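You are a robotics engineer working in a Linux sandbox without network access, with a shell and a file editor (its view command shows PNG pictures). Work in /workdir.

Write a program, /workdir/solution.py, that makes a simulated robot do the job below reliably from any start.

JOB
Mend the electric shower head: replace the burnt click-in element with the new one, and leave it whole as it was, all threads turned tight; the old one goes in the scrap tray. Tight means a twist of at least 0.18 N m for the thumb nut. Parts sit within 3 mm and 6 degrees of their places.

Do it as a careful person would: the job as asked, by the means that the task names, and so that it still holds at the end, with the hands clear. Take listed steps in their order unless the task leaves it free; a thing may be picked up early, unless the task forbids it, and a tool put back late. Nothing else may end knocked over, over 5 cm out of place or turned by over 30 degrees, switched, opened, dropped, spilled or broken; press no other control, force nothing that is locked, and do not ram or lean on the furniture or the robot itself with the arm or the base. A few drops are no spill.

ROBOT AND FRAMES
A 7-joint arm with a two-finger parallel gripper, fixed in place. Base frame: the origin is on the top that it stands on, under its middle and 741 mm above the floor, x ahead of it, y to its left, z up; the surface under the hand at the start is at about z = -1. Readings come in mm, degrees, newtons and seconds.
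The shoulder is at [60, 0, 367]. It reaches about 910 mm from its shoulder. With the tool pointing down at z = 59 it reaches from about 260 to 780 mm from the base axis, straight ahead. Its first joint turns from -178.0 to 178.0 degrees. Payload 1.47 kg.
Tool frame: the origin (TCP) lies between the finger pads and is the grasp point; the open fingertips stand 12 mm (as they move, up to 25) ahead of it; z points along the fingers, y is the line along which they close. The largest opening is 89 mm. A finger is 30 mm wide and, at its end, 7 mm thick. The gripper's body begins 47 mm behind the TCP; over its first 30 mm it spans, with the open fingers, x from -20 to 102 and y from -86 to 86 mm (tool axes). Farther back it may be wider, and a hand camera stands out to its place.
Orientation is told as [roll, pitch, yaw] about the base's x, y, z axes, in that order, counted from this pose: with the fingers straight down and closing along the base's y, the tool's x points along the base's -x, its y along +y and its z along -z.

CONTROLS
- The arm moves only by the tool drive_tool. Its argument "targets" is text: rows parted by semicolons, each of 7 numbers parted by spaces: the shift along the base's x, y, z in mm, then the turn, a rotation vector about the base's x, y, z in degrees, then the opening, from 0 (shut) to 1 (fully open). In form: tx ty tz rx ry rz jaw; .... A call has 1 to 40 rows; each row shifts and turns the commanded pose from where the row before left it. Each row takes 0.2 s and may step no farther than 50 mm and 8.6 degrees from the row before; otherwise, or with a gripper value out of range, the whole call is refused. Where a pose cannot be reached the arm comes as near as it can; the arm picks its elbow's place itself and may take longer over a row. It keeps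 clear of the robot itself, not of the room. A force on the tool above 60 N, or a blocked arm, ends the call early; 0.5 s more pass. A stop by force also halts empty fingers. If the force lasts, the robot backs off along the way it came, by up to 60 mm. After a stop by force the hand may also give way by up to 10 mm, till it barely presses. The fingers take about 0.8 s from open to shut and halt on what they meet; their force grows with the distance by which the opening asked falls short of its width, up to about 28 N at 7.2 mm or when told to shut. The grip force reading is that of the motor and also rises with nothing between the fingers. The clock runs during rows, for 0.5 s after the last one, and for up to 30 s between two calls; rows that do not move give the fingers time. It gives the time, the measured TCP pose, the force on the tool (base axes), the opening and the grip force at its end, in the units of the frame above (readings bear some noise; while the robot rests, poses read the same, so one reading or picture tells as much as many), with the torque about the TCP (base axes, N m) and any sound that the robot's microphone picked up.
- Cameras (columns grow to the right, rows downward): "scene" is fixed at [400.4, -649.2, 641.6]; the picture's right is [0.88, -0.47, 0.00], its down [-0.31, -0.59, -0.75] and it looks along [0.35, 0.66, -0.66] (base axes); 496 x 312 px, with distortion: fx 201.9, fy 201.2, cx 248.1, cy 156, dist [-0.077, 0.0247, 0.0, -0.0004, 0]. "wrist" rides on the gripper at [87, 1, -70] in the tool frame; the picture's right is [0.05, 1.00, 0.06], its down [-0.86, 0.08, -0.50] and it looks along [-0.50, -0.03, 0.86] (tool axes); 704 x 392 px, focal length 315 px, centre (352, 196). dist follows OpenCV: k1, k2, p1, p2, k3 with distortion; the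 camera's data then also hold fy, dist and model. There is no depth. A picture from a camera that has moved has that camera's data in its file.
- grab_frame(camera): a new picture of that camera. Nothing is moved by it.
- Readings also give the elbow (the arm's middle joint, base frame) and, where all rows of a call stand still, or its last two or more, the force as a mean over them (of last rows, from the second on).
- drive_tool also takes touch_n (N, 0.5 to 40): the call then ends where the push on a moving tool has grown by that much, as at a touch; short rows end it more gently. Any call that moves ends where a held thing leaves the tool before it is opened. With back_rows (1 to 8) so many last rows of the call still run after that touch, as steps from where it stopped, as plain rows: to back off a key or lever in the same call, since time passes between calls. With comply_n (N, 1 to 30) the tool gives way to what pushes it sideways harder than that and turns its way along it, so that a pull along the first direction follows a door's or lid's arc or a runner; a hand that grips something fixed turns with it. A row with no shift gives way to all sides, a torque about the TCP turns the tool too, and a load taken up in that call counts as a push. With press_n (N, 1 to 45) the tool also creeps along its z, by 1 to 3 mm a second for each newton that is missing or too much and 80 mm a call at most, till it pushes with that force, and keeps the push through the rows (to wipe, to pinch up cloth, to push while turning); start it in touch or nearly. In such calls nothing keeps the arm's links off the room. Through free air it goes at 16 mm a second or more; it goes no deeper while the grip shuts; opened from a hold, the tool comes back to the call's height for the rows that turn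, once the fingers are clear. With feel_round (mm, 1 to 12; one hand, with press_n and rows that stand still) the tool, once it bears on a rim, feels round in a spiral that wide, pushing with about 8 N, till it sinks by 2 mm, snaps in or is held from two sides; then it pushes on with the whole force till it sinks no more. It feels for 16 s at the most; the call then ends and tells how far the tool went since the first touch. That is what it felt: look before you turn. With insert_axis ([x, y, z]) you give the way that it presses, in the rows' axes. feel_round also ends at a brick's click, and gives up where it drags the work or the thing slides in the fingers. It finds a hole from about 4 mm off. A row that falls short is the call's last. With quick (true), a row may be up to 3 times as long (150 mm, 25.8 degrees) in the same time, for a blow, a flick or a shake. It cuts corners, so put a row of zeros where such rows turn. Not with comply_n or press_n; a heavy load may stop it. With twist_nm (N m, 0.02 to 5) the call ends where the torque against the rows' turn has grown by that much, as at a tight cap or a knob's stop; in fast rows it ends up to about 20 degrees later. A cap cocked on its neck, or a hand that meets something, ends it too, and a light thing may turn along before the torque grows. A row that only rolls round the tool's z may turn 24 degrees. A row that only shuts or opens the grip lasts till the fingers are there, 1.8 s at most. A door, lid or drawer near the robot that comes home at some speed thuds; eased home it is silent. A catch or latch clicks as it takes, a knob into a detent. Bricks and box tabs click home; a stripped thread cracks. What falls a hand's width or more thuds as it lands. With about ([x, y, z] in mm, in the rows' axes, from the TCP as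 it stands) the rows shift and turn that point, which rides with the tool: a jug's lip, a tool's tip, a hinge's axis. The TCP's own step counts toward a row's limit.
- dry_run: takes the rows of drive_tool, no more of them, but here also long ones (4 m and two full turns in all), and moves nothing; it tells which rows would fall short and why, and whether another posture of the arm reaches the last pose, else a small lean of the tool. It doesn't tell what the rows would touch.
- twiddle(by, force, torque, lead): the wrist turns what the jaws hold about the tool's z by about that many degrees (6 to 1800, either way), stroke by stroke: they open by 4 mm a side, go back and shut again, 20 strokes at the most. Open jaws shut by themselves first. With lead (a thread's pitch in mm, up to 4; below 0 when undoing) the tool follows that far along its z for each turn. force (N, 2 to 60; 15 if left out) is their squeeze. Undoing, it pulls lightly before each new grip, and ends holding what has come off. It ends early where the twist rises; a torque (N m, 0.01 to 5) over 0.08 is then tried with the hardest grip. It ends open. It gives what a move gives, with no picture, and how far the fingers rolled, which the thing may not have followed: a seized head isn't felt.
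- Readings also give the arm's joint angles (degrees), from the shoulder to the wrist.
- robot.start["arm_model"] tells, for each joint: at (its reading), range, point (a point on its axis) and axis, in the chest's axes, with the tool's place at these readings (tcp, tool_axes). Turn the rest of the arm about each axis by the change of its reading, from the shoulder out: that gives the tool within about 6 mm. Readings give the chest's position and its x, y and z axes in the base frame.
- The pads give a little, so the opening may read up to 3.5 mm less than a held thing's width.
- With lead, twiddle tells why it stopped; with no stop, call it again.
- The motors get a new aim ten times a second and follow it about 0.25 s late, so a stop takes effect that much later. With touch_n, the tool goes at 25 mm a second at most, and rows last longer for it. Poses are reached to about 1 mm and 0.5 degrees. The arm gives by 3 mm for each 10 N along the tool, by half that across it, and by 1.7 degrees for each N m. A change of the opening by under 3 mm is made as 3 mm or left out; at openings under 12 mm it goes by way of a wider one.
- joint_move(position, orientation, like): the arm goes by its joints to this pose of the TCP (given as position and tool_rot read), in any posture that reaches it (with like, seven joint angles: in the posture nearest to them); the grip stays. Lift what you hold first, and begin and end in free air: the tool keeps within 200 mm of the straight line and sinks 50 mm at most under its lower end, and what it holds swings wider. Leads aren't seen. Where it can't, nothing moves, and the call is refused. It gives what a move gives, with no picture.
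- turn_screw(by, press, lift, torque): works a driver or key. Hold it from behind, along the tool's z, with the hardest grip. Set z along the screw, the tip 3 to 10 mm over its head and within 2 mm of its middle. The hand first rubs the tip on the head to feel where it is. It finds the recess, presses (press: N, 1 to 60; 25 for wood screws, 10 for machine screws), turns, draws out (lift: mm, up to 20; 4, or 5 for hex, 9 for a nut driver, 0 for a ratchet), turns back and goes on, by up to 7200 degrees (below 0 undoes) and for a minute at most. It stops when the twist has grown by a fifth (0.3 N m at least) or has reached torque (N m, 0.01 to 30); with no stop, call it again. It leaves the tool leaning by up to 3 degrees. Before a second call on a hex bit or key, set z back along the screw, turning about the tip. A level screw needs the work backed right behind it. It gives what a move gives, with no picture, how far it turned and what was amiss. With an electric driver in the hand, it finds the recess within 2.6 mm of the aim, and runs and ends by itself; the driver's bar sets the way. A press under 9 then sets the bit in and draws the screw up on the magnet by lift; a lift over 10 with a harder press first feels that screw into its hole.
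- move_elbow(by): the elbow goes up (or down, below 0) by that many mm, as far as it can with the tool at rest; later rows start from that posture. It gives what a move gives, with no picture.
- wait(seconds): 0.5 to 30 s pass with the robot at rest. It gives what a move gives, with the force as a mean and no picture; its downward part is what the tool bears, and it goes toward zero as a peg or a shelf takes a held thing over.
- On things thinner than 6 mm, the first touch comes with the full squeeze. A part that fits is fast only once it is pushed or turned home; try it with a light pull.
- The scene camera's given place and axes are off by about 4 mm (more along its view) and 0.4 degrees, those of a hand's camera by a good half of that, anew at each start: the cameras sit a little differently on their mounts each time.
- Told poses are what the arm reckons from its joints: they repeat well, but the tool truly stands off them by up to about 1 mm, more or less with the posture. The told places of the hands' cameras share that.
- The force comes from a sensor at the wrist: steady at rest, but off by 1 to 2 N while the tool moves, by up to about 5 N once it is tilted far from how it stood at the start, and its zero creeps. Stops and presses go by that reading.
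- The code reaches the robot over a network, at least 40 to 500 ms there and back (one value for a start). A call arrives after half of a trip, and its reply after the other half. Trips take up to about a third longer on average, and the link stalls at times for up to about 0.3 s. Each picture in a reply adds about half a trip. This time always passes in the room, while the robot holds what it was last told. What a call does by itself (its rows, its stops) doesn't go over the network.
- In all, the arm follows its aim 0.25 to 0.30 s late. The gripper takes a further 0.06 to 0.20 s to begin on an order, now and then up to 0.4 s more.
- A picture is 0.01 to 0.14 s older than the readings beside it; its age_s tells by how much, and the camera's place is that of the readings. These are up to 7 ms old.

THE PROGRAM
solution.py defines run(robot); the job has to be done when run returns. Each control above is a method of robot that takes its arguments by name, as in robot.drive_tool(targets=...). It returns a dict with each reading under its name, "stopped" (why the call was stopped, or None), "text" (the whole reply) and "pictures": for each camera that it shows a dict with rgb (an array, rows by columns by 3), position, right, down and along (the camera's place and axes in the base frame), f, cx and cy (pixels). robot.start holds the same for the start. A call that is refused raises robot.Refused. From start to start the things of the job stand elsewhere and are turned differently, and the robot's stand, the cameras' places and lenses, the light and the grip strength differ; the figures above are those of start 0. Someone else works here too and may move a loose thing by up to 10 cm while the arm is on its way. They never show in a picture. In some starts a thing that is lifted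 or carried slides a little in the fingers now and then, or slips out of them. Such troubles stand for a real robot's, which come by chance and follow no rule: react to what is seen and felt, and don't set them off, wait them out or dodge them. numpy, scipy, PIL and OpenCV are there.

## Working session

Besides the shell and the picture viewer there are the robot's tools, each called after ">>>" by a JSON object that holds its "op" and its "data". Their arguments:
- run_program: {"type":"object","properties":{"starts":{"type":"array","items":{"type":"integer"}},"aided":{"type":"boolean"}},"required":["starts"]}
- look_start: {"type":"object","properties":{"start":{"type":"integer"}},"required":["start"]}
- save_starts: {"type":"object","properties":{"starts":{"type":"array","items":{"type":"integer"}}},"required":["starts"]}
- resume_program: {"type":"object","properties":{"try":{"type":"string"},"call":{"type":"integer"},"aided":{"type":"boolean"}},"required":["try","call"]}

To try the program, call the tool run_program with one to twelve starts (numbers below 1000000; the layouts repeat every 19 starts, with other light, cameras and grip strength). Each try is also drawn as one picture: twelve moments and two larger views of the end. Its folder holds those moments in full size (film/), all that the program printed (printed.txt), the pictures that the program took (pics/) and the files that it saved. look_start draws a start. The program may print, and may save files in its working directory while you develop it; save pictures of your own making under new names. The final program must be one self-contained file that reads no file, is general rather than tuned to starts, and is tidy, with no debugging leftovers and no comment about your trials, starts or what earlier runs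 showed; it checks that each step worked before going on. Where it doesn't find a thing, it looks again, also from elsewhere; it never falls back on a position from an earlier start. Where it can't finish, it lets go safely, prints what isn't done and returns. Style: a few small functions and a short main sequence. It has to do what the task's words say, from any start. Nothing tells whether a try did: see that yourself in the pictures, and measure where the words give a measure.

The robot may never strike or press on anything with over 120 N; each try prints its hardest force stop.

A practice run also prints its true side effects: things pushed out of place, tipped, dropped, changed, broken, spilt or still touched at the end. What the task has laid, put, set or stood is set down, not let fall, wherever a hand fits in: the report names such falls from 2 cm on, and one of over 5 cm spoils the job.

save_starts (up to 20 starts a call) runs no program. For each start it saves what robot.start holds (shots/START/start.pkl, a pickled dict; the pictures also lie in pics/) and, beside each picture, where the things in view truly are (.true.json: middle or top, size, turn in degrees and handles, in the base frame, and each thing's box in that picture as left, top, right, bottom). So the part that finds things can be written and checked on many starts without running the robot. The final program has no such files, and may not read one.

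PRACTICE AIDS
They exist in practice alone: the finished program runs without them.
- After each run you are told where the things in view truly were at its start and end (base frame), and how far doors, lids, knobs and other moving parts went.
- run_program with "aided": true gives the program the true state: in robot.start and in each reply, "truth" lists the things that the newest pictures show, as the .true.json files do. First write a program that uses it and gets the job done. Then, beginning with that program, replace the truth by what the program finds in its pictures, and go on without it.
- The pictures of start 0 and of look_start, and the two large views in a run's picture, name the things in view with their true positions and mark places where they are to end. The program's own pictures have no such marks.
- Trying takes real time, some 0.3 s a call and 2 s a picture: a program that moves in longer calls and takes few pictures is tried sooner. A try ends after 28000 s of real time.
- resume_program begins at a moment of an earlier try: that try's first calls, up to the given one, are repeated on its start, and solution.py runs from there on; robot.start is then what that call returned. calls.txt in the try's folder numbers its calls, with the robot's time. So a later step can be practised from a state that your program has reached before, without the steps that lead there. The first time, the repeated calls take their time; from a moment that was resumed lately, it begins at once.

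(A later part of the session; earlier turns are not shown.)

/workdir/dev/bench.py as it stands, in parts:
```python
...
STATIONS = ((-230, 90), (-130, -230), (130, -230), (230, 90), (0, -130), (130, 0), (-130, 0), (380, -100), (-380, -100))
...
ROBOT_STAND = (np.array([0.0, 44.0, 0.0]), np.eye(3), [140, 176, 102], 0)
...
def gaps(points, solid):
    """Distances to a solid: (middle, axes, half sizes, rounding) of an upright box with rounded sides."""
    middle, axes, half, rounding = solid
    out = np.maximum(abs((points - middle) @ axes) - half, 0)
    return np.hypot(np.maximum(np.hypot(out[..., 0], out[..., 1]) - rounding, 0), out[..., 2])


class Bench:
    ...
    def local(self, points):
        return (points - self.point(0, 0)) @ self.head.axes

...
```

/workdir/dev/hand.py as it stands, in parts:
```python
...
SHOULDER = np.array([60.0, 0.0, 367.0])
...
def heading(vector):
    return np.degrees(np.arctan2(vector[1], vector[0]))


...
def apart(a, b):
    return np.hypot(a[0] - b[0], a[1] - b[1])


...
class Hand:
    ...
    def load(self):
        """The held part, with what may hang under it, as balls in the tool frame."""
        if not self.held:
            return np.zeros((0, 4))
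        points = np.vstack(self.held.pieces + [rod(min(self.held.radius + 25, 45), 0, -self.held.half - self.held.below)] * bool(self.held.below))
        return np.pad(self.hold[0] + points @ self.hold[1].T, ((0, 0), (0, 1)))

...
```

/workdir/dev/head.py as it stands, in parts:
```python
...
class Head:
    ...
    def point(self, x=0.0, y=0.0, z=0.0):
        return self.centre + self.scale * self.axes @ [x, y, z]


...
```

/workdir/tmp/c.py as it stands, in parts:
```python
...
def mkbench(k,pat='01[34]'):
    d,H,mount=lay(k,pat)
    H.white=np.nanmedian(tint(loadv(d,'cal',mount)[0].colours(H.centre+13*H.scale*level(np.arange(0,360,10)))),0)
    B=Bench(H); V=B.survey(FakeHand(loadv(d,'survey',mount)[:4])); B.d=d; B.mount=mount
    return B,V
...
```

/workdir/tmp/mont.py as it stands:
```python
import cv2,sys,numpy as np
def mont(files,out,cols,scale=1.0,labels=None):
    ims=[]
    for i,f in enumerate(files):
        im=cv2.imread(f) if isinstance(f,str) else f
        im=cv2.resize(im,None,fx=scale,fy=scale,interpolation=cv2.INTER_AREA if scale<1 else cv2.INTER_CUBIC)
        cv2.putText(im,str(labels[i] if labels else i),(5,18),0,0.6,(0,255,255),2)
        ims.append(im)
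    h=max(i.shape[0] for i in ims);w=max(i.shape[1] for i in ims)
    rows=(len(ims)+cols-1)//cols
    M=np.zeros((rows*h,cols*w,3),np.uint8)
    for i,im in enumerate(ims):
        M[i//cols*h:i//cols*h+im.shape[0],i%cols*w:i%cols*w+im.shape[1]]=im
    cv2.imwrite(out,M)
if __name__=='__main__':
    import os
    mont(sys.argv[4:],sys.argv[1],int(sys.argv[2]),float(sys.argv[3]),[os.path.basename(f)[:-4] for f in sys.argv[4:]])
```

```bash
cd /workdir && cat dev/e6.py && cat tmp/ed.py && cat tmp/c.py && python - <<'E'
import pickle,numpy as np
np.set_printoptions(suppress=True,precision=0,linewidth=170)
for k in (5,9):
    D=pickle.load(open(f'runs/033_start{k}/dry.pkl','rb'))
    print(k,len(D))
    for q,lean,room,st,n,text in D:
        if 'every row' not in text:
            print(np.array(q),lean,round(room),round(st,2),n,text[:150].replace('\n',' '))
E
```

```text
@safely
def run(robot):
    hand = Hand(robot); rng=np.random.default_rng(int(abs(hand.place[0])*10)); out=[]
    for bearing in (-110,-85,-60,-35,0,35,60,85,110):
        p,a=from_polar(np.array([bearing,400,400,0,0,0.])); hand.jump(p,a)
        n=0
        while n<60:
            lean=rng.choice([0,0,0,-10,-26,-45,-60,20,35]); tw=rng.uniform(-125,125)
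            place=at(SHOULDER+rng.uniform(170,520)*level(bearing+rng.uniform(-15,15)),rng.choice([30,60,rng.uniform(30,330)]))
            axes=turn(-lean*level(easy_yaw(place)+tw+90))@downward(easy_yaw(place)+tw)
            c,r=balls_at(place,axes,40); room=(gaps(c,ROBOT_STAND)-r).min()
            if strain(place,axes)>3 or room<1: continue
            n+=1
            rows=hand.rows_to(at(place,max(place[2],260)),axes,40)
            rows=np.vstack([rows,[[0,0,(place[2]-max(place[2],260))/6,0,0,0,40]]*6])[:40]
            t=robot.dry_run(targets="; ".join(" ".join(f"{v:.3f}" for v in (*r[:6],.45)) for r in rows))['text']
            out.append((to_polar(place,axes),lean,room,strain(place,axes),len(rows),t))
    pickle.dump(out,open('dry.pkl','wb'))
def sub(name,*pairs):
    p=f'/workdir/dev/{name}.py'; s=open(p).read()
    for a,b in zip(pairs[::2],pairs[1::2]):
        assert s.count(a)==1,(s.count(a),a)
        s=s.replace(a,b)
    open(p,'w').write(s)
def redef(name,fn,text):
    """Replace a top-level def/class or method by name."""
    import re
    p=f'/workdir/dev/{name}.py'; L=open(p).read().split('\n')
    i=[k for k,l in enumerate(L) if re.match(r'\s*(def|class) %s\b'%fn,l)]; assert len(i)==1,(fn,i); i=i[0]
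    ind=len(L[i])-len(L[i].lstrip()); j=i+1
    while j<len(L) and (not L[j].strip() or len(L[j])-len(L[j].lstrip())>ind): j+=1
    while not L[j-1].strip(): j-=1
    L[i:j]=text.strip('\n').split('\n') if text else []
    open(p,'w').write(re.sub(r'\n{4,}','\n\n\n','\n'.join(L)))
import sys,json,glob,pickle,os,time,warnings
warnings.simplefilter('ignore')
sys.path.insert(0,'/workdir/tmp')
from mont import mont
for m in ('hand','view','head','bench','parts','plan'):
    if os.path.exists(f'/workdir/dev/{m}.py'): exec(compile(open(f'/workdir/dev/{m}.py').read(),f'/workdir/dev/{m}.py','exec'))
LOG=print
np.set_printoptions(suppress=True,precision=2,linewidth=170)
def loadv(d,pat,mount=np.zeros(6)):
    o=[]
    for f in sorted(glob.glob(f'{d}/v*{pat}*.pkl')):
        p=pickle.load(open(f,'rb')); v=View(p,p['tool'],p['width'],p['mount'] if np.any(p.get('mount',0)) else mount); v.name=f; v.truth=p['truth']; o.append(v)
    return o
def rundir(n): return glob.glob(f'/workdir/runs/{n:03d}_*')[0]
def tobgr(log): return (np.exp(np.nan_to_num(log))-12).clip(0,255).astype(np.uint8)[:,:,::-1].copy()
def lay(k,pat='01[34]'):
    d=sorted(glob.glob(f'/workdir/runs/{pat}_start{k}'))[-1]
    c,yaw,s,mount=pickle.load(open(d+'/head.pkl','rb'))[:4]
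    return d,Head(c,yaw,s),mount
class FakeHand:
    def __init__(s,V): s.V=list(V)
    def go(s,*a): pass
    def overhead(s,*a): return (0,0)
    def view(s,t): s.V=s.V[1:]+s.V[:1]; return s.V[-1]
def mkbench(k,pat='01[34]'):
    d,H,mount=lay(k,pat)
    H.white=np.nanmedian(tint(loadv(d,'cal',mount)[0].colours(H.centre+13*H.scale*level(np.arange(0,360,10)))),0)
    B=Bench(H); V=B.survey(FakeHand(loadv(d,'survey',mount)[:4])); B.d=d; B.mount=mount
    return B,V
def truth(V,name):
    return [t for v in V for t in v.truth or [] if t['name']==name and 'centre' in t]
def overlay(im,v,part,m,f,col=(255,255,0)):
    for pc in part.pieces:
        cv2.polylines(im,[cv2.convexHull((v.pixels(m+pc@f.T)*16).astype(np.int32))],True,col,1,cv2.LINE_AA,4)
5 540
[-40. 194.  30. 120.   9.   5.] -10 5 1.87 20 would fall short: row 20 (row 20: the arm would meet the robot's body; short by 36.0 mm and 0.0 degrees; no clear posture reaches the last pose from h
[ 83. 303.  30. 110.   0.   0.] 0 16 0.84 19 would fall short: row 19 (row 19: the arm would meet the robot's body; short by 7.0 mm and 0.0 degrees; no clear posture reaches the last pose from he
[ 78. 297.  30.  80.   0.   0.] 0 7 0.45 15 would fall short: row 15 (row 15: the arm would meet the robot's body; short by 19.0 mm and 0.0 degrees; no clear posture reaches the last pose from h
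[112. 274. 161. 105.   0.   0.] 0 35 0.77 19 would fall short: row 13 (row 13: the arm would meet the robot's body; short by 6.0 mm and 3.0 degrees; no clear posture reaches the last pose from he
[103. 207. 275.  77.   0.   0.] 0 148 1.3 15 would fall short: row 9 (row 9: the arm would meet the robot's body; short by 5.0 mm and 2.0 degrees; no clear posture reaches the last pose from here
[122. 473.  30.  24. -14.  32.] 35 150 0.44 12 would fall short: row 2, 3, 4, 5, 6, 8, 9, 10, 11, 12 (row 2: the arm would meet the robot's body; short by 14.0 mm and 4.0 degrees; another posture o
[121. 334.  60.  48. -15.  13.] 20 11 0.35 14 would fall short: row 7, 8, 10, 11, 12, 13, 14 (row 7: the arm would meet the robot's body; short by 10.0 mm and 4.0 degrees; another posture of the a
[124. 426.  60.  27.  12. -23.] -26 64 0.27 12 would fall short: row 7, 8, 9, 10, 11, 12 (row 7: the arm would meet the robot's body; short by 10.0 mm and 0.0 degrees; another posture of the arm re
[122. 363.  60. 100.   0.   0.] 0 30 0.69 20 would fall short: row 16, 17, 18, 19, 20 (row 16: the arm would meet the robot's body; short by 15.0 mm and 0.0 degrees; another posture of the arm re
[115. 484.  30. -28. -21. -40.] -45 2 0.75 13 would fall short: row 8, 9, 10, 11, 12, 13 (row 8: the arm would meet the robot's body; short by 37.0 mm and 0.0 degrees; another posture of the arm r
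[123. 291. 261.  91.   0.   0.] 0 134 0.58 19 would fall short: row 9, 10, 11, 12, 13 (row 9: the arm would meet the robot's body; short by 7.0 mm and 4.0 degrees; no clear posture reaches the las
[117. 461.  60. -76. -58. -15.] -60 74 2.98 18 would fall short: row 5, 6, 7, 8, 9, 10, 11, 12, 15, 16, 17, 18 (row 5: the arm would meet the robot's body; short by 7.0 mm and 4.0 degrees; another 
[112. 427.  83. 112. -32. -13.] 35 66 2.4 21 would fall short: row 12, 14, 15, 16, 17, 18, 19, 20, 21 (row 12: the arm would meet the robot's body; short by 4.0 mm and 3.0 degrees; another postur
[119. 455.  30. 109.   0.   0.] 0 101 0.83 21 would fall short: row 12, 13, 14, 15, 16, 17, 18, 19, 20, 21 (row 12: the arm would meet the robot's body; short by 6.0 mm and 4.0 degrees; another po
[115. 362.  60.  42.  17. -19.] -26 35 0.4 13 would fall short: row 12 (row 12: the arm would meet the robot's body; short by 22.0 mm and 0.0 degrees; another posture of the arm reaches the last p
[116. 229. 187.  65. -32.  15.] 35 56 1.03 16 would fall short: row 4, 6, 7, 8, 9, 10 (row 4: the arm would meet the robot's body; short by 10.0 mm and 3.0 degrees; no clear posture reaches the la
[121. 461. 117. 108. -19.  -6.] 20 114 1.28 21 would fall short: row 9, 11, 12, 13, 14, 15, 16, 17, 18, 19, 20, 21 (row 9: the arm would meet the robot's body; short by 5.0 mm and 4.0 degrees; anot
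[ 100.  387.  301. -103.  -44.   10.] -45 217 2.97 21 would fall short: row 11, 13, 14, 15 (row 11: the arm would meet the robot's body; short by 5.0 mm and 5.0 degrees; another posture of the arm reaches
[119. 325.  30. -92.   0.   0.] 0 1 0.59 16 would fall short: row 9, 13, 14, 15, 16 (row 9: the arm would meet the robot's body; short by 4.0 mm and 2.0 degrees; no clear posture reaches the las
[109. 474.  60.  72. -33.  11.] 35 157 1.18 16 would fall short: row 4, 6, 7, 8, 9, 10, 11, 12, 13, 14, 15, 16 (row 4: the arm would meet the robot's body; short by 7.0 mm and 3.0 degrees; another 
[118. 378.  60.  95.   0.   0.] 0 51 0.63 19 would fall short: row 16, 17, 18, 19 (row 16: the arm would meet the robot's body; short by 22.0 mm and 0.0 degrees; another posture of the arm reache
[124. 471.  60.  50.   0.   0.] 0 121 0.17 14 would fall short: row 6, 7, 8, 9, 10, 11, 12, 13, 14 (row 6: the arm would meet the robot's body; short by 24.0 mm and 8.0 degrees; another posture of
9 540
[-111.  202.   60.   92.  -35.   -1.] 35 7 2.11 18 would fall short: row 17, 18 (row 17: the arm would meet the robot's body; short by 11.0 mm and 0.0 degrees; no clear posture reaches the last pose fr
[-74. 205.  30. -64.   0.   0.] 0 8 1.21 13 would fall short: row 13 (row 13: the arm would meet the robot's body; short by 10.0 mm and 0.0 degrees; no clear posture reaches the last pose from h
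[-43. 216.  30. 112.   0.   0.] 0 16 1.64 19 would fall short: row 19 (row 19: the arm would meet the robot's body; short by 15.0 mm and 0.0 degrees; no clear posture reaches the last pose from h
[ 46. 182.  71.   6.  -2.  20.] 20 5 0.16 13 would fall short: row 12, 13 (row 12: the arm would meet the robot's body; short by 8.0 mm and 0.0 degrees; no clear posture reaches the last pose fro
[ 66. 285.  60. -97.   0.   0.] 0 4 0.65 17 would fall short: row 16, 17 (row 16: the arm would meet the robot's body; short by 10.0 mm and 0.0 degrees; no clear posture reaches the last pose fr
[ 51. 189.  60.   1.  -1.  35.] 35 1 0.34 13 would fall short: row 12, 13 (row 12: the arm would meet the robot's body; short by 21.0 mm and 0.0 degrees; no clear posture reaches the last pose fr
[ 57. 263.  30.  52.  47. -37.] -60 15 2.75 16 would fall short: row 16 (row 16: the arm would meet the robot's body; short by 35.0 mm and 0.0 degrees; another posture of the arm reaches the last p
[ 91. 322. 216. -43. -41. -44.] -60 106 2.36 15 would fall short: row 7, 8, 9 (row 7: the arm would meet the robot's body; short by 13.0 mm and 5.0 degrees; no clear posture reaches the last pose fr
[121. 227. 258.  94.   0.   0.] 0 131 1.23 19 would fall short: row 7, 8, 9, 10, 11, 12, 13 (row 7: the arm would meet the robot's body; short by 10.0 mm and 5.0 degrees; no clear posture reaches 
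[109. 380.  30. -77. -25.  -6.] -26 63 0.9 16 would fall short: row 12, 13, 14, 15, 16 (row 12: the arm would meet the robot's body; short by 38.0 mm and 0.0 degrees; no clear posture reaches the 
[117. 335.  98. -80.   0.   0.] 0 35 0.44 15 would fall short: row 13, 14, 15 (row 13: the arm would meet the robot's body; short by 7.0 mm and 0.0 degrees; another posture of the arm reaches the
[107. 369.  60.  60. -30.  18.] 35 78 0.93 14 would fall short: row 6, 7, 8, 9, 10, 11, 12, 13, 14 (row 6: the arm would meet the robot's body; short by 12.0 mm and 6.0 degrees; another posture of
[ 121.  404.   60. -115.    0.    0.] 0 65 0.92 19 would fall short: row 14, 15, 16, 17, 18, 19 (row 14: the arm would meet the robot's body; short by 33.0 mm and 0.0 degrees; another posture of the ar
[102. 284.  60. -81.   0.   0.] 0 5 0.46 17 would fall short: row 17 (row 17: the arm would meet the robot's body; short by 14.0 mm and 0.0 degrees; no clear posture reaches the last pose from h
[119. 445.  30.  11.   5. -25.] -26 74 0.2 11 would fall short: row 7, 8, 9, 10, 11 (row 7: the arm would meet the robot's body; short by 36.0 mm and 0.0 degrees; another posture of the arm reache
[119. 448.  60.  74.  10.  -3.] -10 112 0.45 16 would fall short: row 10, 11, 12, 13, 14, 15, 16 (row 10: the arm would meet the robot's body; short by 9.0 mm and 5.0 degrees; another posture of the
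[124. 404.  60. -71. -25.  -8.] -26 42 0.8 14 would fall short: row 6, 7, 8, 10, 11, 12, 13, 14 (row 6: the arm would meet the robot's body; short by 11.0 mm and 4.0 degrees; another posture of th
[ 101.  186.  151. -114.  -24.   11.] -26 20 2.04 21 would fall short: row 11, 13, 14, 15 (row 11: the arm would meet the robot's body; short by 17.0 mm and 8.0 degrees; no clear posture reaches the last
[ 118.  398.   47. -122.  -22.   14.] -26 71 2.0 21 would fall short: row 9, 10, 11, 12, 13, 14, 15, 16, 17, 18, 19, 20, 21 (row 9: the arm would meet the robot's body; short by 5.0 mm and 4.0 degrees; 
[105. 184. 316. -89. -45.  -1.] -45 186 2.62 19 would fall short: row 5, 7, 8, 9, 10, 11, 12, 13 (row 5: the arm would meet the robot's body; short by 17.0 mm and 8.0 degrees; no clear posture reach
[115. 504.  60. -56. -37. -25.] -45 71 1.27 15 would fall short: row 6, 7, 8, 9, 11, 12, 13, 14, 15 (row 6: the arm would meet the robot's body; short by 17.0 mm and 7.0 degrees; another posture of
[124. 427.  30.  65.   0.   0.] 0 76 0.29 16 would fall short: row 8, 9, 10, 11, 12, 13, 14, 15, 16 (row 8: the arm would meet the robot's body; short by 8.0 mm and 3.0 degrees; another posture o
[123. 357.  30.  -2.  -0. -10.] -10 8 0.03 11 would fall short: row 5, 7, 8, 9, 10, 11 (row 5: the arm would meet the robot's body; short by 11.0 mm and 1.0 degrees; no clear posture reaches the l
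[118. 368.  60.  75. -19.   5.] 20 38 0.67 17 would fall short: row 10, 11, 12, 13, 14, 15, 16, 17 (row 10: the arm would meet the robot's body; short by 14.0 mm and 8.0 degrees; another posture o
[102. 291.  60.  82.  10.  -1.] -10 6 0.55 15 would fall short: row 15 (row 15: the arm would meet the robot's body; short by 7.0 mm and 0.0 degrees; no clear posture reaches the last pose from he
[125. 339.  60.   4.   0.   0.] 0 20 0.0 11 would fall short: row 5, 7, 8, 9, 10, 11 (row 5: the arm would meet the robot's body; short by 33.0 mm and 4.0 degrees; another posture of the arm rea
[117. 309.  60. -52.   0.   0.] 0 14 0.19 12 would fall short: row 10, 11, 12 (row 10: the arm would meet the robot's body; short by 22.0 mm and 0.0 degrees; another posture of the arm reaches th
[114. 446. 322. -75. -25.  -7.] -26 252 0.86 15 would fall short: row 8, 9 (row 8: the arm would meet the robot's body; short by 11.0 mm and 8.0 degrees; another posture of the arm reaches the last 
[115. 486.  60. -28.  -5.  -9.] -10 151 0.09 11 would fall short: row 4, 5, 6, 7, 8, 9, 10, 11 (row 4: the arm would meet the robot's body; short by 11.0 mm and 2.0 degrees; another posture of the a
[114. 258. 302.  72. -19.   6.] 20 171 0.63 16 would fall short: row 6, 8, 9, 10 (row 6: the arm would meet the robot's body; short by 9.0 mm and 4.0 degrees; no clear posture reaches the last pose
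[122. 409.  30.  39.   6.  -8.] -10 60 0.14 13 would fall short: row 9, 10, 11, 12, 13 (row 9: the arm would meet the robot's body; short by 19.0 mm and 0.0 degrees; another posture of the arm reac
[122. 447.  30. -60.   0.   0.] 0 107 0.25 12 would fall short: row 5, 6, 7, 8, 9, 10, 11, 12 (row 5: the arm would meet the robot's body; short by 9.0 mm and 2.0 degrees; another posture of the a
```

```bash
cd /workdir && cat > tmp/t20.py <<'E'
exec(open('/workdir/tmp/c.py').read())
for k in range(19):
    B,V=mkbench(k)
    def pol(p): return "%4.0f/%3.0f"%(heading(np.array(p)-SHOULDER),apart(p,SHOULDER))
    names={t['name'] for v in V for t in v.truth or []}
    tr=[t for v in V for t in v.truth if 'tray' in t['name']][0]; ne=[t for v in V for t in v.truth if 'new' in t['name']][0]
    c=lambda t: np.array(t.get('centre',t.get('top')))
    print(k,'s %.2f'%B.head.scale,'head',pol(B.head.centre),'yaw %4.0f'%B.head.yaw,'tray',pol(c(tr)),B.local(c(tr))[:2].round(),'gap %3.0f'%gaps(c(tr),ROBOT_STAND),'new',pol(c(ne)),B.local(c(ne))[:2].round(),'gap %3.0f'%gaps(c(ne),ROBOT_STAND),'clr',pol(B.clearing),'st',*[pol(B.point(*s)) for s in STATIONS[:4]])
print(names)
E
python tmp/t20.py
```

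```text
0 s 0.99 head   28/447 yaw   14 tray   32/248 [-197.  -34.] gap 130 new   -0/512 [  63. -237.] gap 432 clr   -1/520 st   59/284   -8/326    2/576   31/692
1 s 1.05 head   37/490 yaw   14 tray   44/318 [-176.  -31.] gap 150 new   24/575 [114. -92.] gap 446 clr    9/520 st   66/355    7/325   10/584   36/737
2 s 1.12 head   37/454 yaw    9 tray   58/388 [-145.   80.] gap 167 new   29/624 [185.   4.] gap 472 clr    6/520 st   70/347    5/272    7/531   35/700
3 s 1.07 head  -68/425 yaw  -86 tray  -39/189 [-274.    3.] gap  66 new  -77/541 [131. -47.] gap 397 clr  -98/520 st  -34/284 -106/289  -97/541  -67/671
4 s 1.09 head  -34/467 yaw  171 tray  -19/655 [-222.  -82.] gap 546 new  -41/247 [214. -65.] gap 111 clr   -4/520 st  -33/713   -5/555   -2/296  -65/345
5 s 1.00 head   -3/461 yaw  -12 tray    8/250 [-219.    7.] gap 168 new   -5/602 [143.  -0.] gap 520 clr  -31/520 st   25/280  -37/358  -27/604    2/705
6 s 1.05 head  -12/429 yaw  -30 tray   14/301 [-190.   76.] gap 212 new  -22/607 [194. -53.] gap 491 clr  -42/520 st   21/285  -49/294  -40/546  -11/675
7 s 1.09 head   20/569 yaw   -0 tray   28/351 [-226.  -29.] gap 229 new   24/823 [217. 139.] gap 682 clr   -5/520 st   43/418   -5/405   -3/665   20/816
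8 s 1.11 head   -9/390 yaw  -35 tray   11/189 [-220.  -32.] gap 105 new  -21/459 [ 94. -61.] gap 350 clr  -42/520 st   30/285  -50/230  -42/486  -11/636
9 s 0.99 head   11/475 yaw  -11 tray   22/308 [-185.   -6.] gap 205 new   16/672 [156. 131.] gap 566 clr  -18/520 st   40/340  -21/316  -17/574   10/722
10 s 1.06 head   14/532 yaw   -5 tray   33/389 [-198.   73.] gap 245 new    9/816 [287.  30.] gap 725 clr  -12/520 st   38/376  -14/380  -10/638   15/778
11 s 1.00 head   13/387 yaw  -15 tray   56/252 [-258.   57.] gap  62 new   -6/410 [  62. -116.] gap 328 clr  -21/520 st   53/292  -28/219  -21/476   11/634
12 s 1.00 head   36/418 yaw    5 tray   57/259 [-203.   -7.] gap  59 new   18/312 [ -56. -144.] gap 217 clr    2/520 st   72/328    1/232    3/491   32/663
13 s 1.04 head   40/585 yaw   13 tray   48/388 [-204.  -41.] gap 193 new   30/822 [263. -20.] gap 659 clr   16/520 st   63/457   18/396   16/655   38/831
14 s 1.09 head   20/424 yaw   -3 tray   38/305 [-162.   36.] gap 160 new    6/332 [ -63. -113.] gap 250 clr  -11/520 st   55/303  -17/268  -10/524   19/671
15 s 1.09 head   14/459 yaw    4 tray   11/284 [-171.  -44.] gap 198 new   24/702 [208. 159.] gap 565 clr  -14/520 st   42/279  -21/356  -10/602   18/703
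16 s 1.10 head    0/480 yaw  -11 tray   17/295 [-210.   46.] gap 202 new    5/632 [136.  84.] gap 549 clr  -28/520 st   26/302  -33/369  -24/617    4/725
17 s 1.01 head   22/519 yaw    0 tray   41/362 [-207.   41.] gap 194 new   17/649 [142. -11.] gap 542 clr   -5/520 st   49/381   -5/352   -3/611   22/766
18 s 1.05 head   19/436 yaw   10 tray   44/288 [-193.   93.] gap 127 new   25/567 [116.  85.] gap 433 clr   -9/520 st   48/256  -18/340   -6/582   23/679
{'spray plate', 'leaflet', 'scrap tray', 'thumb nut', 'new element'}
```

View /workdir/start0/pics/000_scene.png

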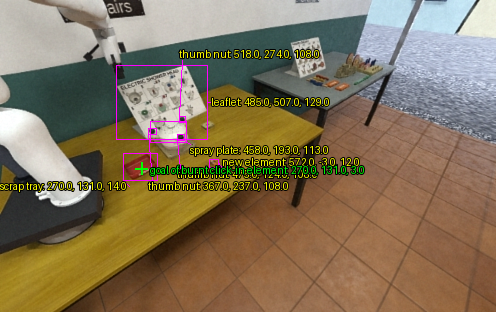

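```bash
cd /workdir && for k in 0 3 11; do echo == $k; awk '/SHOT.*over new/{p=1} p{print} /SHOT.*seated new/{exit}' runs/032_start$k/log.txt | sed 's/ j [-0-9 ]*/ /' | cut -c1-150 | head -34; done
```

```text
== 0
SHOT 42 over new element true-thought [ 0.33 -1.1   0.31] yaw -44.0 tilt 0
  m t 581.9 n 17 touch=2 p 453.1 213.0 83.7 d 0.3 0.7 -0.0 tw -100 ln 0 F -0.3 -0.6 0.5 Tz 0.0 w 23.2 TOUCH 15 
  m t 590.0 n 26 press=5,twist=0.05 p 453.9 213.6 83.8 d 0.0 0.0 1.3 tw -61 ln 0 F -0.5 -0.1 4.4 Tz -0.01 w 23.2 
  m t 593.9 n 26 press=5,twist=0.05 p 452.5 212.4 77.7 d 0.0 0.0 0.0 tw -39 ln 0 F -0.6 -0.8 0.8 Tz 0.0 w 23.2 TWIST 17 
  m t 595.5 n 5 press=10 p 452.5 212.5 77.6 d 0.0 0.0 2.7 tw -39 ln 0 F -3.3 -2.3 8.2 Tz -0.02 w 23.2 
  m t 597.0 n 5 press=15 p 452.5 212.6 77.4 d 0.0 0.0 4.3 tw -39 ln 0 F -5.7 -3.6 14.9 Tz -0.04 w 23.2 
  m t 598.6 n 5 press=20 p 452.0 212.4 76.5 d 0.0 0.0 5.7 tw -39 ln 0 F -8.6 -5.5 19.2 Tz -0.04 w 23.2 snap
  m t 599.3 n 1  p 452.0 212.4 76.5 d 0.0 0.0 0.0 tw -39 ln 0 F -3.0 -2.2 6.1 Tz -0.02 w 23.2 
  m t 600.9 n 1  p 452.0 212.4 76.5 d 0.0 0.0 0.0 tw -39 ln 0 F -0.3 -0.4 0.3 Tz 0.0 w 38.8 
  m t 602.1 n 3  p 452.1 212.4 119.3 d 0.1 0.0 -2.2 tw -39 ln 0 F 0.1 -0.5 0.4 Tz 0.0 w 38.8 
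SHOT 43 seated new element true-thought [ 0.07 -0.96  0.94] yaw 17.0 tilt 0
== 3
SHOT 39 over new element true-thought [-0.28 -0.05 -0.35] yaw -143.0 tilt 1
  m t 566.5 n 17 touch=2 p 219.8 -393.8 78.7 d 0.4 -0.3 -0.0 tw -100 ln 0 F -0.2 1.0 0.5 Tz 0.0 w 24.8 TOUCH 13 
  m t 573.9 n 26 press=5,twist=0.05 p 220.3 -394.5 78.6 d 0.0 0.0 1.2 tw -61 ln 0 F 0.2 1.4 3.9 Tz -0.01 w 24.8 
  m t 578.0 n 26 press=5,twist=0.05 p 219.5 -394.3 72.5 d 0.0 0.0 0.0 tw -40 ln 0 F -0.5 1.2 0.7 Tz 0.0 w 24.8 TWIST 16 
  m t 579.7 n 5 press=10 p 219.6 -394.8 72.4 d 0.0 0.0 2.9 tw -41 ln 0 F -1.8 3.2 9.6 Tz -0.01 w 24.8 
  m t 581.4 n 5 press=15 p 219.7 -394.8 71.8 d 0.0 0.0 4.4 tw -41 ln 0 F -2.6 6.8 15.5 Tz -0.04 w 24.8 
  m t 583.0 n 5 press=20 p 219.7 -394.8 71.8 d 0.0 0.0 5.7 tw -41 ln 0 F -3.3 7.3 19.5 Tz -0.04 w 24.8 
  m t 584.7 n 5 press=26 p 219.7 -394.8 71.8 d 0.0 0.0 7.6 tw -41 ln 0 F -4.2 9.2 24.5 Tz -0.05 w 24.8 
  m t 586.4 n 5 press=32 p 219.7 -394.9 71.7 d 0.0 0.0 9.4 tw -41 ln 0 F -5.3 11.9 31.9 Tz -0.08 w 24.8 
  m t 588.0 n 5 press=38 p 219.8 -394.9 71.7 d 0.0 0.0 11.2 tw -41 ln 0 F -6.2 13.8 37.0 Tz -0.09 w 24.8 
  m t 589.7 n 5 press=44 p 219.8 -395.0 71.5 d 0.0 0.0 13.0 tw -41 ln 0 F -7.2 16.3 44.2 Tz -0.11 w 24.8 
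  m t 590.6 n 1  p 219.5 -394.7 71.8 d -0.3 0.3 0.3 tw -41 ln 0 F -2.8 4.3 13.3 Tz -0.03 w 24.8 
  m t 592.3 n 5  p 219.3 -394.2 91.6 d -0.5 0.8 -4.9 tw -41 ln 0 F -0.1 1.2 -0.1 Tz 0.01 w 24.8 
MISSED the new element did not click in
drop cost new element 0.72
  m t 593.7 n 3  p 219.7 -393.4 191.0 d -0.1 1.6 -4.8 tw -41 ln 0 F -0.1 1.0 0.0 Tz -0.01 w 24.8 
  m t 597.8 n 17  p 362.7 -194.4 196.4 d -0.7 -0.7 0.6 tw 60 ln 0 F -0.2 1.3 0.2 Tz -0.01 w 24.8 
  m t 599.2 n 4  p 363.7 -195.0 52.1 d 0.3 -1.3 0.3 tw 60 ln 1 F -0.1 1.1 0.0 Tz 0.0 w 24.8 
  m t 602.7 n 17 touch=1.5 p 363.4 -194.9 35.9 d -0.1 -1.0 0.0 tw 60 ln 1 F 0.0 1.0 0.5 Tz 0.01 w 24.8 TOUCH 14 
set down new element 0.11
  m t 604.0 n 1  p 363.3 -194.9 35.9 d -0.2 -1.0 0.0 tw 60 ln 1 F -0.1 1.1 0.4 Tz 0.01 w 40.3 
  m t 605.3 n 3  p 362.3 -195.1 80.5 d -1.2 -1.2 -0.4 tw 60 ln 1 F -0.1 1.1 0.2 Tz 0.02 w 40.3 
SHOT 40 parked new element true-thought [ 0.01  0.28 -0.45] yaw 51.0 tilt 0
  m t 606.5 n 1  p 362.6 -195.2 80.4 d -0.9 -1.3 -0.5 tw 60 ln 1 F -0.1 0.9 0.3 Tz 0.01 w 56.3 
  m t 607.5 n 1  p 362.7 -194.9 117.4 d -0.8 -1.0 0.5 tw 60 ln 1 F -0.2 0.9 0.2 Tz -0.02 w 56.3 
  m t 609.5 n 0 JUMP=0.2/4 p 349.9 -174.1 117.0 d 0.0 0.0 0.0 tw -2 ln 10 F -0.3 0.8 0.2 Tz -0.01 w 56.3 
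  m t 611.0 n 1  p 349.4 -174.3 82.9 d -0.4 -0.1 0.2 tw -2 ln 10 F -0.4 0.9 0.2 Tz -0.01 w 88.7 
SEEN 41 new element 0.98 [ 362.99 -194.78   18.34] up from last 0.5 err [-0.01  0.22  0.34] yaw 51.0 tilt 0
grip cost new element 0.73
  m t 612.9 n 2  p 349.6 -174.0 128.2 d -0.1 0.2 -0.1 tw -1 ln 10 F -0.2 1.1 0.3 Tz -0.02 w 88.7 
  m t 615.0 n 0 JUMP=0.4/2 p 363.3 -194.9 128.5 d 0.0 0.0 0.0 tw 60 ln 0 F 0.0 1.1 0.1 Tz 0.0 w 88.7 
  m t 616.6 n 2  p 362.7 -194.5 79.8 d -0.3 0.3 -0.5 tw 60 ln 0 F -0.1 0.9 0.1 Tz 0.01 w 42.8 
SEEN 42 new element 0.62 [ 363.99 -193.78   18.34] up from last 1.4 err [0.99 1.22 0.34] yaw 51.0 tilt 0
  m t 619.3 n 9 touch=4 p 363.0 -195.1 35.3 d 0.0 -0.3 0.0 tw 60 ln 0 F 0.0 0.9 0.2 Tz 0.0 w 42.8 
== 11
SHOT 40 over new element true-thought [0.13 0.13 0.6 ] yaw -21.0 tilt 0
  m t 529.2 n 17 touch=2 p 438.0 87.0 80.5 d 0.5 -0.2 -0.0 tw -100 ln 0 F -0.2 -2.3 0.8 Tz 0.03 w 22.9 TOUCH 14 
  m t 531.4 n 26 press=5,twist=0.05 p 438.0 87.1 80.0 d 0.0 0.0 0.0 tw -90 ln 0 F 0.4 -0.6 0.7 Tz -0.01 w 22.9 TWIST 8: 
  m t 532.5 n 26 press=5,twist=0.05 p 438.0 86.8 79.8 d 0.0 0.0 0.0 tw -90 ln 0 F 0.6 -0.1 -0.1 Tz 0.01 w 22.9 TWIST 3: 
  m t 533.4 n 26 press=5,twist=0.05 p 438.1 86.8 79.9 d 0.0 0.0 0.0 tw -89 ln 0 F 0.6 -0.3 0.5 Tz 0.0 w 22.9 TWIST 2: 
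  m t 534.5 n 26 press=5,twist=0.05 p 438.2 86.8 80.1 d 0.0 0.0 0.0 tw -88 ln 0 F 0.7 -0.1 -0.5 Tz 0.0 w 22.9 TWIST 3: 
  m t 535.5 n 26 press=5,twist=0.05 p 438.4 86.7 80.3 d 0.0 0.0 0.0 tw -87 ln 0 F 0.3 -0.2 0.6 Tz -0.01 w 22.9 TWIST 3: 
  m t 536.6 n 26 press=5,twist=0.05 p 438.5 86.9 80.5 d 0.0 0.0 0.0 tw -86 ln 0 F 0.7 -0.3 0.1 Tz 0.0 w 22.9 TWIST 3: 
  m t 537.7 n 26 press=5,twist=0.05 p 438.6 86.9 80.8 d 0.0 0.0 0.0 tw -85 ln 0 F -0.2 0.2 2.1 Tz -0.04 w 22.9 TWIST 3: 
  m t 538.7 n 26 press=5,twist=0.05 p 438.6 86.8 80.9 d 0.0 0.0 0.0 tw -85 ln 1 F 0.4 -0.2 0.7 Tz 0.0 w 22.9 TWIST 3: 
  m t 539.8 n 26 press=5,twist=0.05 p 438.8 86.8 81.2 d 0.0 0.0 0.0 tw -83 ln 0 F 0.6 0.6 0.2 Tz 0.0 w 22.9 TWIST 3: 
  m t 540.9 n 26 press=5,twist=0.05 p 439.0 86.7 81.5 d 0.0 0.0 0.0 tw -82 ln 1 F 0.2 0.1 1.1 Tz -0.01 w 22.9 TWIST 3: 
  m t 541.7 n 1  p 439.0 86.7 81.5 d 0.0 0.0 0.0 tw -82 ln 1 F 0.6 0.1 0.0 Tz 0.0 w 22.9 
  m t 543.4 n 5  p 438.9 86.9 106.0 d -0.1 0.2 -0.5 tw -82 ln 0 F 0.5 -0.1 -0.4 Tz 0.0 w 22.9 
MISSED the new element did not click in
drop cost new element 0.72
  m t 544.7 n 3  p 438.3 86.7 188.6 d -0.7 0.0 -0.0 tw -82 ln 0 F 0.3 0.1 -0.3 Tz 0.0 w 22.9 
  m t 547.4 n 10  p 339.5 268.1 188.5 d -0.3 0.3 -0.1 tw -30 ln 0 F 0.7 0.1 -0.2 Tz 0.0 w 22.9 
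  m t 548.8 n 4  p 340.8 267.8 56.5 d 1.0 0.0 -0.1 tw -30 ln 0 F 0.6 0.0 -0.2 Tz 0.01 w 22.9 
  m t 552.0 n 16 touch=1.5 p 340.3 267.7 40.6 d 0.3 -0.1 0.0 tw -30 ln 0 F 0.7 -0.2 0.4 Tz 0.0 w 22.9 TOUCH 13 
set down new element 0.0
  m t 553.0 n 1  p 340.2 267.6 40.5 d 0.2 -0.2 -0.1 tw -30 ln 0 F 0.5 -0.1 -0.1 Tz 0.0 w 38.9 
  m t 554.3 n 3  p 339.9 267.0 86.0 d -0.1 -0.8 0.4 tw -30 ln 0 F 0.7 0.2 0.1 Tz 0.0 w 38.9 
SHOT 41 parked new element true-thought [-0.22 -0.59  0.1 ] yaw 80.0 tilt 0
  m t 555.6 n 1  p 339.7 267.6 85.3 d -0.3 -0.2 -0.3 tw -30 ln 0 F 0.6 0.3 0.1 Tz 0.0 w 54.4 
  m t 556.6 n 1  p 339.9 267.4 97.9 d -0.1 -0.4 0.3 tw -30 ln 0 F 0.5 -0.1 -0.3 Tz 0.0 w 54.8 
  m t 558.1 n 0 JUMP=1.0/1 p 344.6 249.2 97.9 d 0.0 0.0 0.0 tw 3 ln 8 F 0.6 0.0 -0.1 Tz -0.01 w 54.8 
  m t 559.5 n 1  p 342.9 249.7 95.9 d -0.7 0.4 -0.1 tw 2 ln 8 F 0.3 0.1 0.5 Tz 0.0 w 88.4 
SEEN 42 new element 0.96 [340.22 267.09  22.9 ] up from last 0.5 err [ 0.22  0.09 -0.1 ] yaw 80.0 tilt 0
grip cost new element 0.71
  m t 561.7 n 0 JUMP=0.6/0 p 340.2 267.3 85.9 d 0.0 0.0 0.0 tw -30 ln 0 F 0.8 -0.1 0.2 Tz 0.01 w 88.8 
  m t 563.1 n 1  p 340.5 266.7 84.6 d 0.3 -0.4 -0.8 tw -30 ln 0 F 0.5 0.0 0.1 Tz 0.0 w 40.7 
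SEEN 43 new element 0.96 [340.22 267.09  22.9 ] up from last 0.0 err [ 0.22  0.09 -0.1 ] yaw 80.0 tilt 0
  m t 565.7 n 9 touch=4 p 340.7 267.1 39.9 d 0.5 0.0 -0.5 tw -30 ln 0 F 0.8 0.1 0.3 Tz 0.01 w 40.7 
```

```bash
cd /workdir && awk '/STEP tighten/{p=1} p{print}' runs/032_start3/log.txt | sed 's/ j [-0-9 ]*/ /' | cut -c1-150 | head -24; grep -h -B2 -A1 "left the tool" runs/0{29,30,31,32}_start*/log.txt | sed 's/ j [-0-9 ]*/ /' | cut -c1-170 | head -30
```

```text
STEP tighten 1128.9
  m t 1130.0 n 1  p 262.3 -307.4 186.2 d -0.3 -0.1 0.3 tw 120 ln 0 F -1.2 2.2 0.0 Tz 0.01 w 42.5 
  m t 1132.4 n 0 JUMP=0.4/25 p 123.6 -399.2 185.9 d 0.0 0.0 0.0 tw 40 ln 0 F -1.1 2.3 0.1 Tz 0.01 w 42.5 
  m t 1133.3 n 1  p 123.7 -398.9 149.4 d -0.2 0.3 -0.5 tw 40 ln 0 F -1.2 2.7 0.1 Tz 0.01 w 42.5 
  m t 1135.0 n 5 touch=4 p 124.6 -399.2 124.7 d 0.7 0.0 -0.2 tw 40 ln 0 F -1.1 2.5 0.2 Tz 0.01 w 42.5 
  m t 1136.8 n 1  p 124.5 -399.3 124.7 d 0.6 -0.1 -0.2 tw 40 ln 0 F -1.7 2.8 1.2 Tz 0.14 w 26.8 
  m t 1141.6 n 40 twist=0.32 p 124.6 -399.3 124.6 d 0.0 0.0 0.0 tw 22 ln 0 F -0.9 2.1 0.1 Tz -0.14 w 26.8 TWIST 10 
  m t 1142.9 n 2  p 124.6 -399.3 124.5 d 0.0 0.0 -0.1 tw 22 ln 0 F -1.0 2.1 0.1 Tz 0.01 w 37.6 
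  m t 1143.8 n 1  p 124.3 -399.3 124.4 d -0.3 0.0 -0.2 tw 40 ln 0 F -0.9 2.3 0.0 Tz 0.01 w 37.6 
  m t 1144.7 n 1  p 123.6 -399.9 125.8 d -0.3 -0.7 0.9 tw 40 ln 0 F -1.2 2.3 0.3 Tz 0.01 w 37.6 
  m t 1146.1 n 1  p 123.5 -399.3 124.8 d -0.4 0.1 -0.3 tw 40 ln 0 F -1.1 2.1 0.2 Tz 0.01 w 41.6 
  m t 1147.4 n 3  p 123.9 -398.8 169.6 d 0.0 0.6 -0.5 tw 40 ln 0 F -0.9 2.1 -0.1 Tz 0.01 w 41.6 
SHOT 77 tight thumb nut true-thought [0.05 0.25 0.02] yaw -17.0 tilt 0
STEP tighten 1147.4
  m t 1148.5 n 1  p 124.0 -399.6 185.8 d 0.1 -0.2 -0.1 tw 40 ln 0 F -1.1 2.0 0.0 Tz 0.01 w 41.6 
  m t 1150.0 n 0 JUMP=0.6/1 p 273.5 -473.3 185.5 d 0.0 0.0 0.0 tw 40 ln 0 F -1.1 2.2 0.2 Tz 0.01 w 41.6 
  m t 1150.9 n 1  p 272.4 -473.7 150.3 d -0.7 -0.2 0.4 tw 40 ln 0 F -1.3 2.5 -0.2 Tz 0.01 w 41.6 
  m t 1152.8 n 6 touch=4 p 272.5 -473.6 124.7 d -0.6 -0.1 -0.2 tw 40 ln 0 F -1.0 2.1 0.0 Tz 0.01 w 41.6 
  m t 1154.8 n 1  p 272.7 -473.3 125.0 d -0.4 0.2 0.1 tw 40 ln 0 F -1.0 3.9 1.0 Tz 0.15 w 26.8 
  m t 1157.7 n 40 twist=0.32 p 272.7 -473.3 124.9 d 0.0 0.0 0.0 tw 31 ln 0 F 0.0 2.6 0.2 Tz -0.09 w 26.8 TWIST 5: 
  m t 1159.1 n 2  p 272.7 -473.2 124.8 d 0.0 0.1 -0.1 tw 31 ln 0 F -1.0 2.2 0.2 Tz 0.01 w 38.0 
  m t 1160.0 n 1  p 272.8 -473.2 124.8 d 0.1 0.1 -0.1 tw 40 ln 0 F -1.1 2.5 0.2 Tz 0.02 w 38.0 
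  m t 1160.9 n 1  p 272.7 -473.3 124.8 d -0.4 0.2 -0.1 tw 41 ln 0 F -1.1 2.4 0.1 Tz 0.01 w 38.0 
  m t 1162.0 n 1  p 272.7 -473.3 124.8 d -0.3 0.2 -0.1 tw 41 ln 0 F -1.1 2.4 0.1 Tz 0.01 w 41.9 
  m t 288.2 n 12  p 108.8 357.2 170.6 d -0.4 -0.4 0.3 tw -22 ln 0 F -0.2 -0.4 -0.5 Tz 0.0 w 25.2 
  m t 290.4 n 7  p 108.8 356.8 361.1 d -0.3 -0.7 1.1 tw -22 ln 0 F -0.1 -0.4 0.2 Tz -0.01 w 25.2 
  m t 293.4 n 0 JUMP=1 p 521.6 226.3 334.0 d 0.0 0.0 0.0 tw 2 ln 0 F 4.3 -2.2 -0.5 Tz 0.0 w 0.0 the held thing left the tool; the commanded pose is now the measured one t
  m t 297.3 n 15  p 105.8 360.2 35.9 d -3.4 2.6 -2.4 tw -22 ln 0 F -0.4 -0.5 0.2 Tz 0.0 w 0.0 
--
  m t 74.3 n 5  p 178.7 -524.2 67.6 d -0.8 0.9 -0.2 tw 44 ln 23 F 0.4 0.2 -0.3 Tz 0.02 w 24.8 
drop cost new element 6.33
  m t 75.9 n 8  p 90.0 -527.3 54.7 d 0.0 0.0 0.0 tw 24 ln 21 F -0.1 0.0 0.2 Tz 0.0 w 0.0 stopped in row 4: the held thing left the tool; the commanded pose is now the mea
MISSED the part slipped out of the fingers
--
  m t 950.6 n 5  p 78.8 350.5 76.1 d -0.2 -0.1 0.5 tw -30 ln 0 F -0.4 0.0 -0.5 Tz 0.01 w 25.2 
  m t 952.6 n 3  p 78.2 351.5 171.9 d -0.8 0.9 0.3 tw -30 ln 0 F -0.4 0.1 -0.6 Tz 0.0 w 25.2 
  m t 954.8 n 12  p 277.1 305.7 172.1 d 0.0 0.0 0.0 tw 69 ln 0 F 0.0 -0.1 -0.1 Tz 0.0 w 0.0 stopped in row 8: the held thing left the tool; the commanded pose is now the 
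MISSED the part slipped out of the fingers
--
  m t 114.8 n 10 touch=4 p 560.9 76.7 19.4 d 0.2 0.0 0.4 tw -1 ln 60 F 0.4 0.0 0.0 Tz 0.01 w 42.9 
  m t 116.6 n 1  p 560.8 76.6 19.4 d 0.1 -0.1 0.4 tw -1 ln 60 F 0.1 0.2 0.1 Tz -0.03 w 24.4 
  m t 118.4 n 5  p 560.6 76.7 64.8 d 0.0 0.0 0.0 tw -1 ln 60 F 0.3 -0.2 -0.1 Tz 0.03 w 0.0 stopped in row 5: the held thing left the tool; the commanded pose is now the m
MISSED the part slipped out of the fingers
--
  m t 73.2 n 5  p 464.9 -38.6 74.5 d -0.0 0.2 0.3 tw -26 ln 23 F 0.6 0.1 0.1 Tz 0.02 w 23.1 
drop cost new element 6.29
  m t 74.9 n 5  p 542.5 -185.3 45.2 d 0.0 0.0 0.0 tw 0 ln 23 F 0.7 0.3 0.0 Tz 0.02 w 0.0 stopped in row 5: the held thing left the tool; the commanded pose is now the mea
MISSED the part slipped out of the fingers
```

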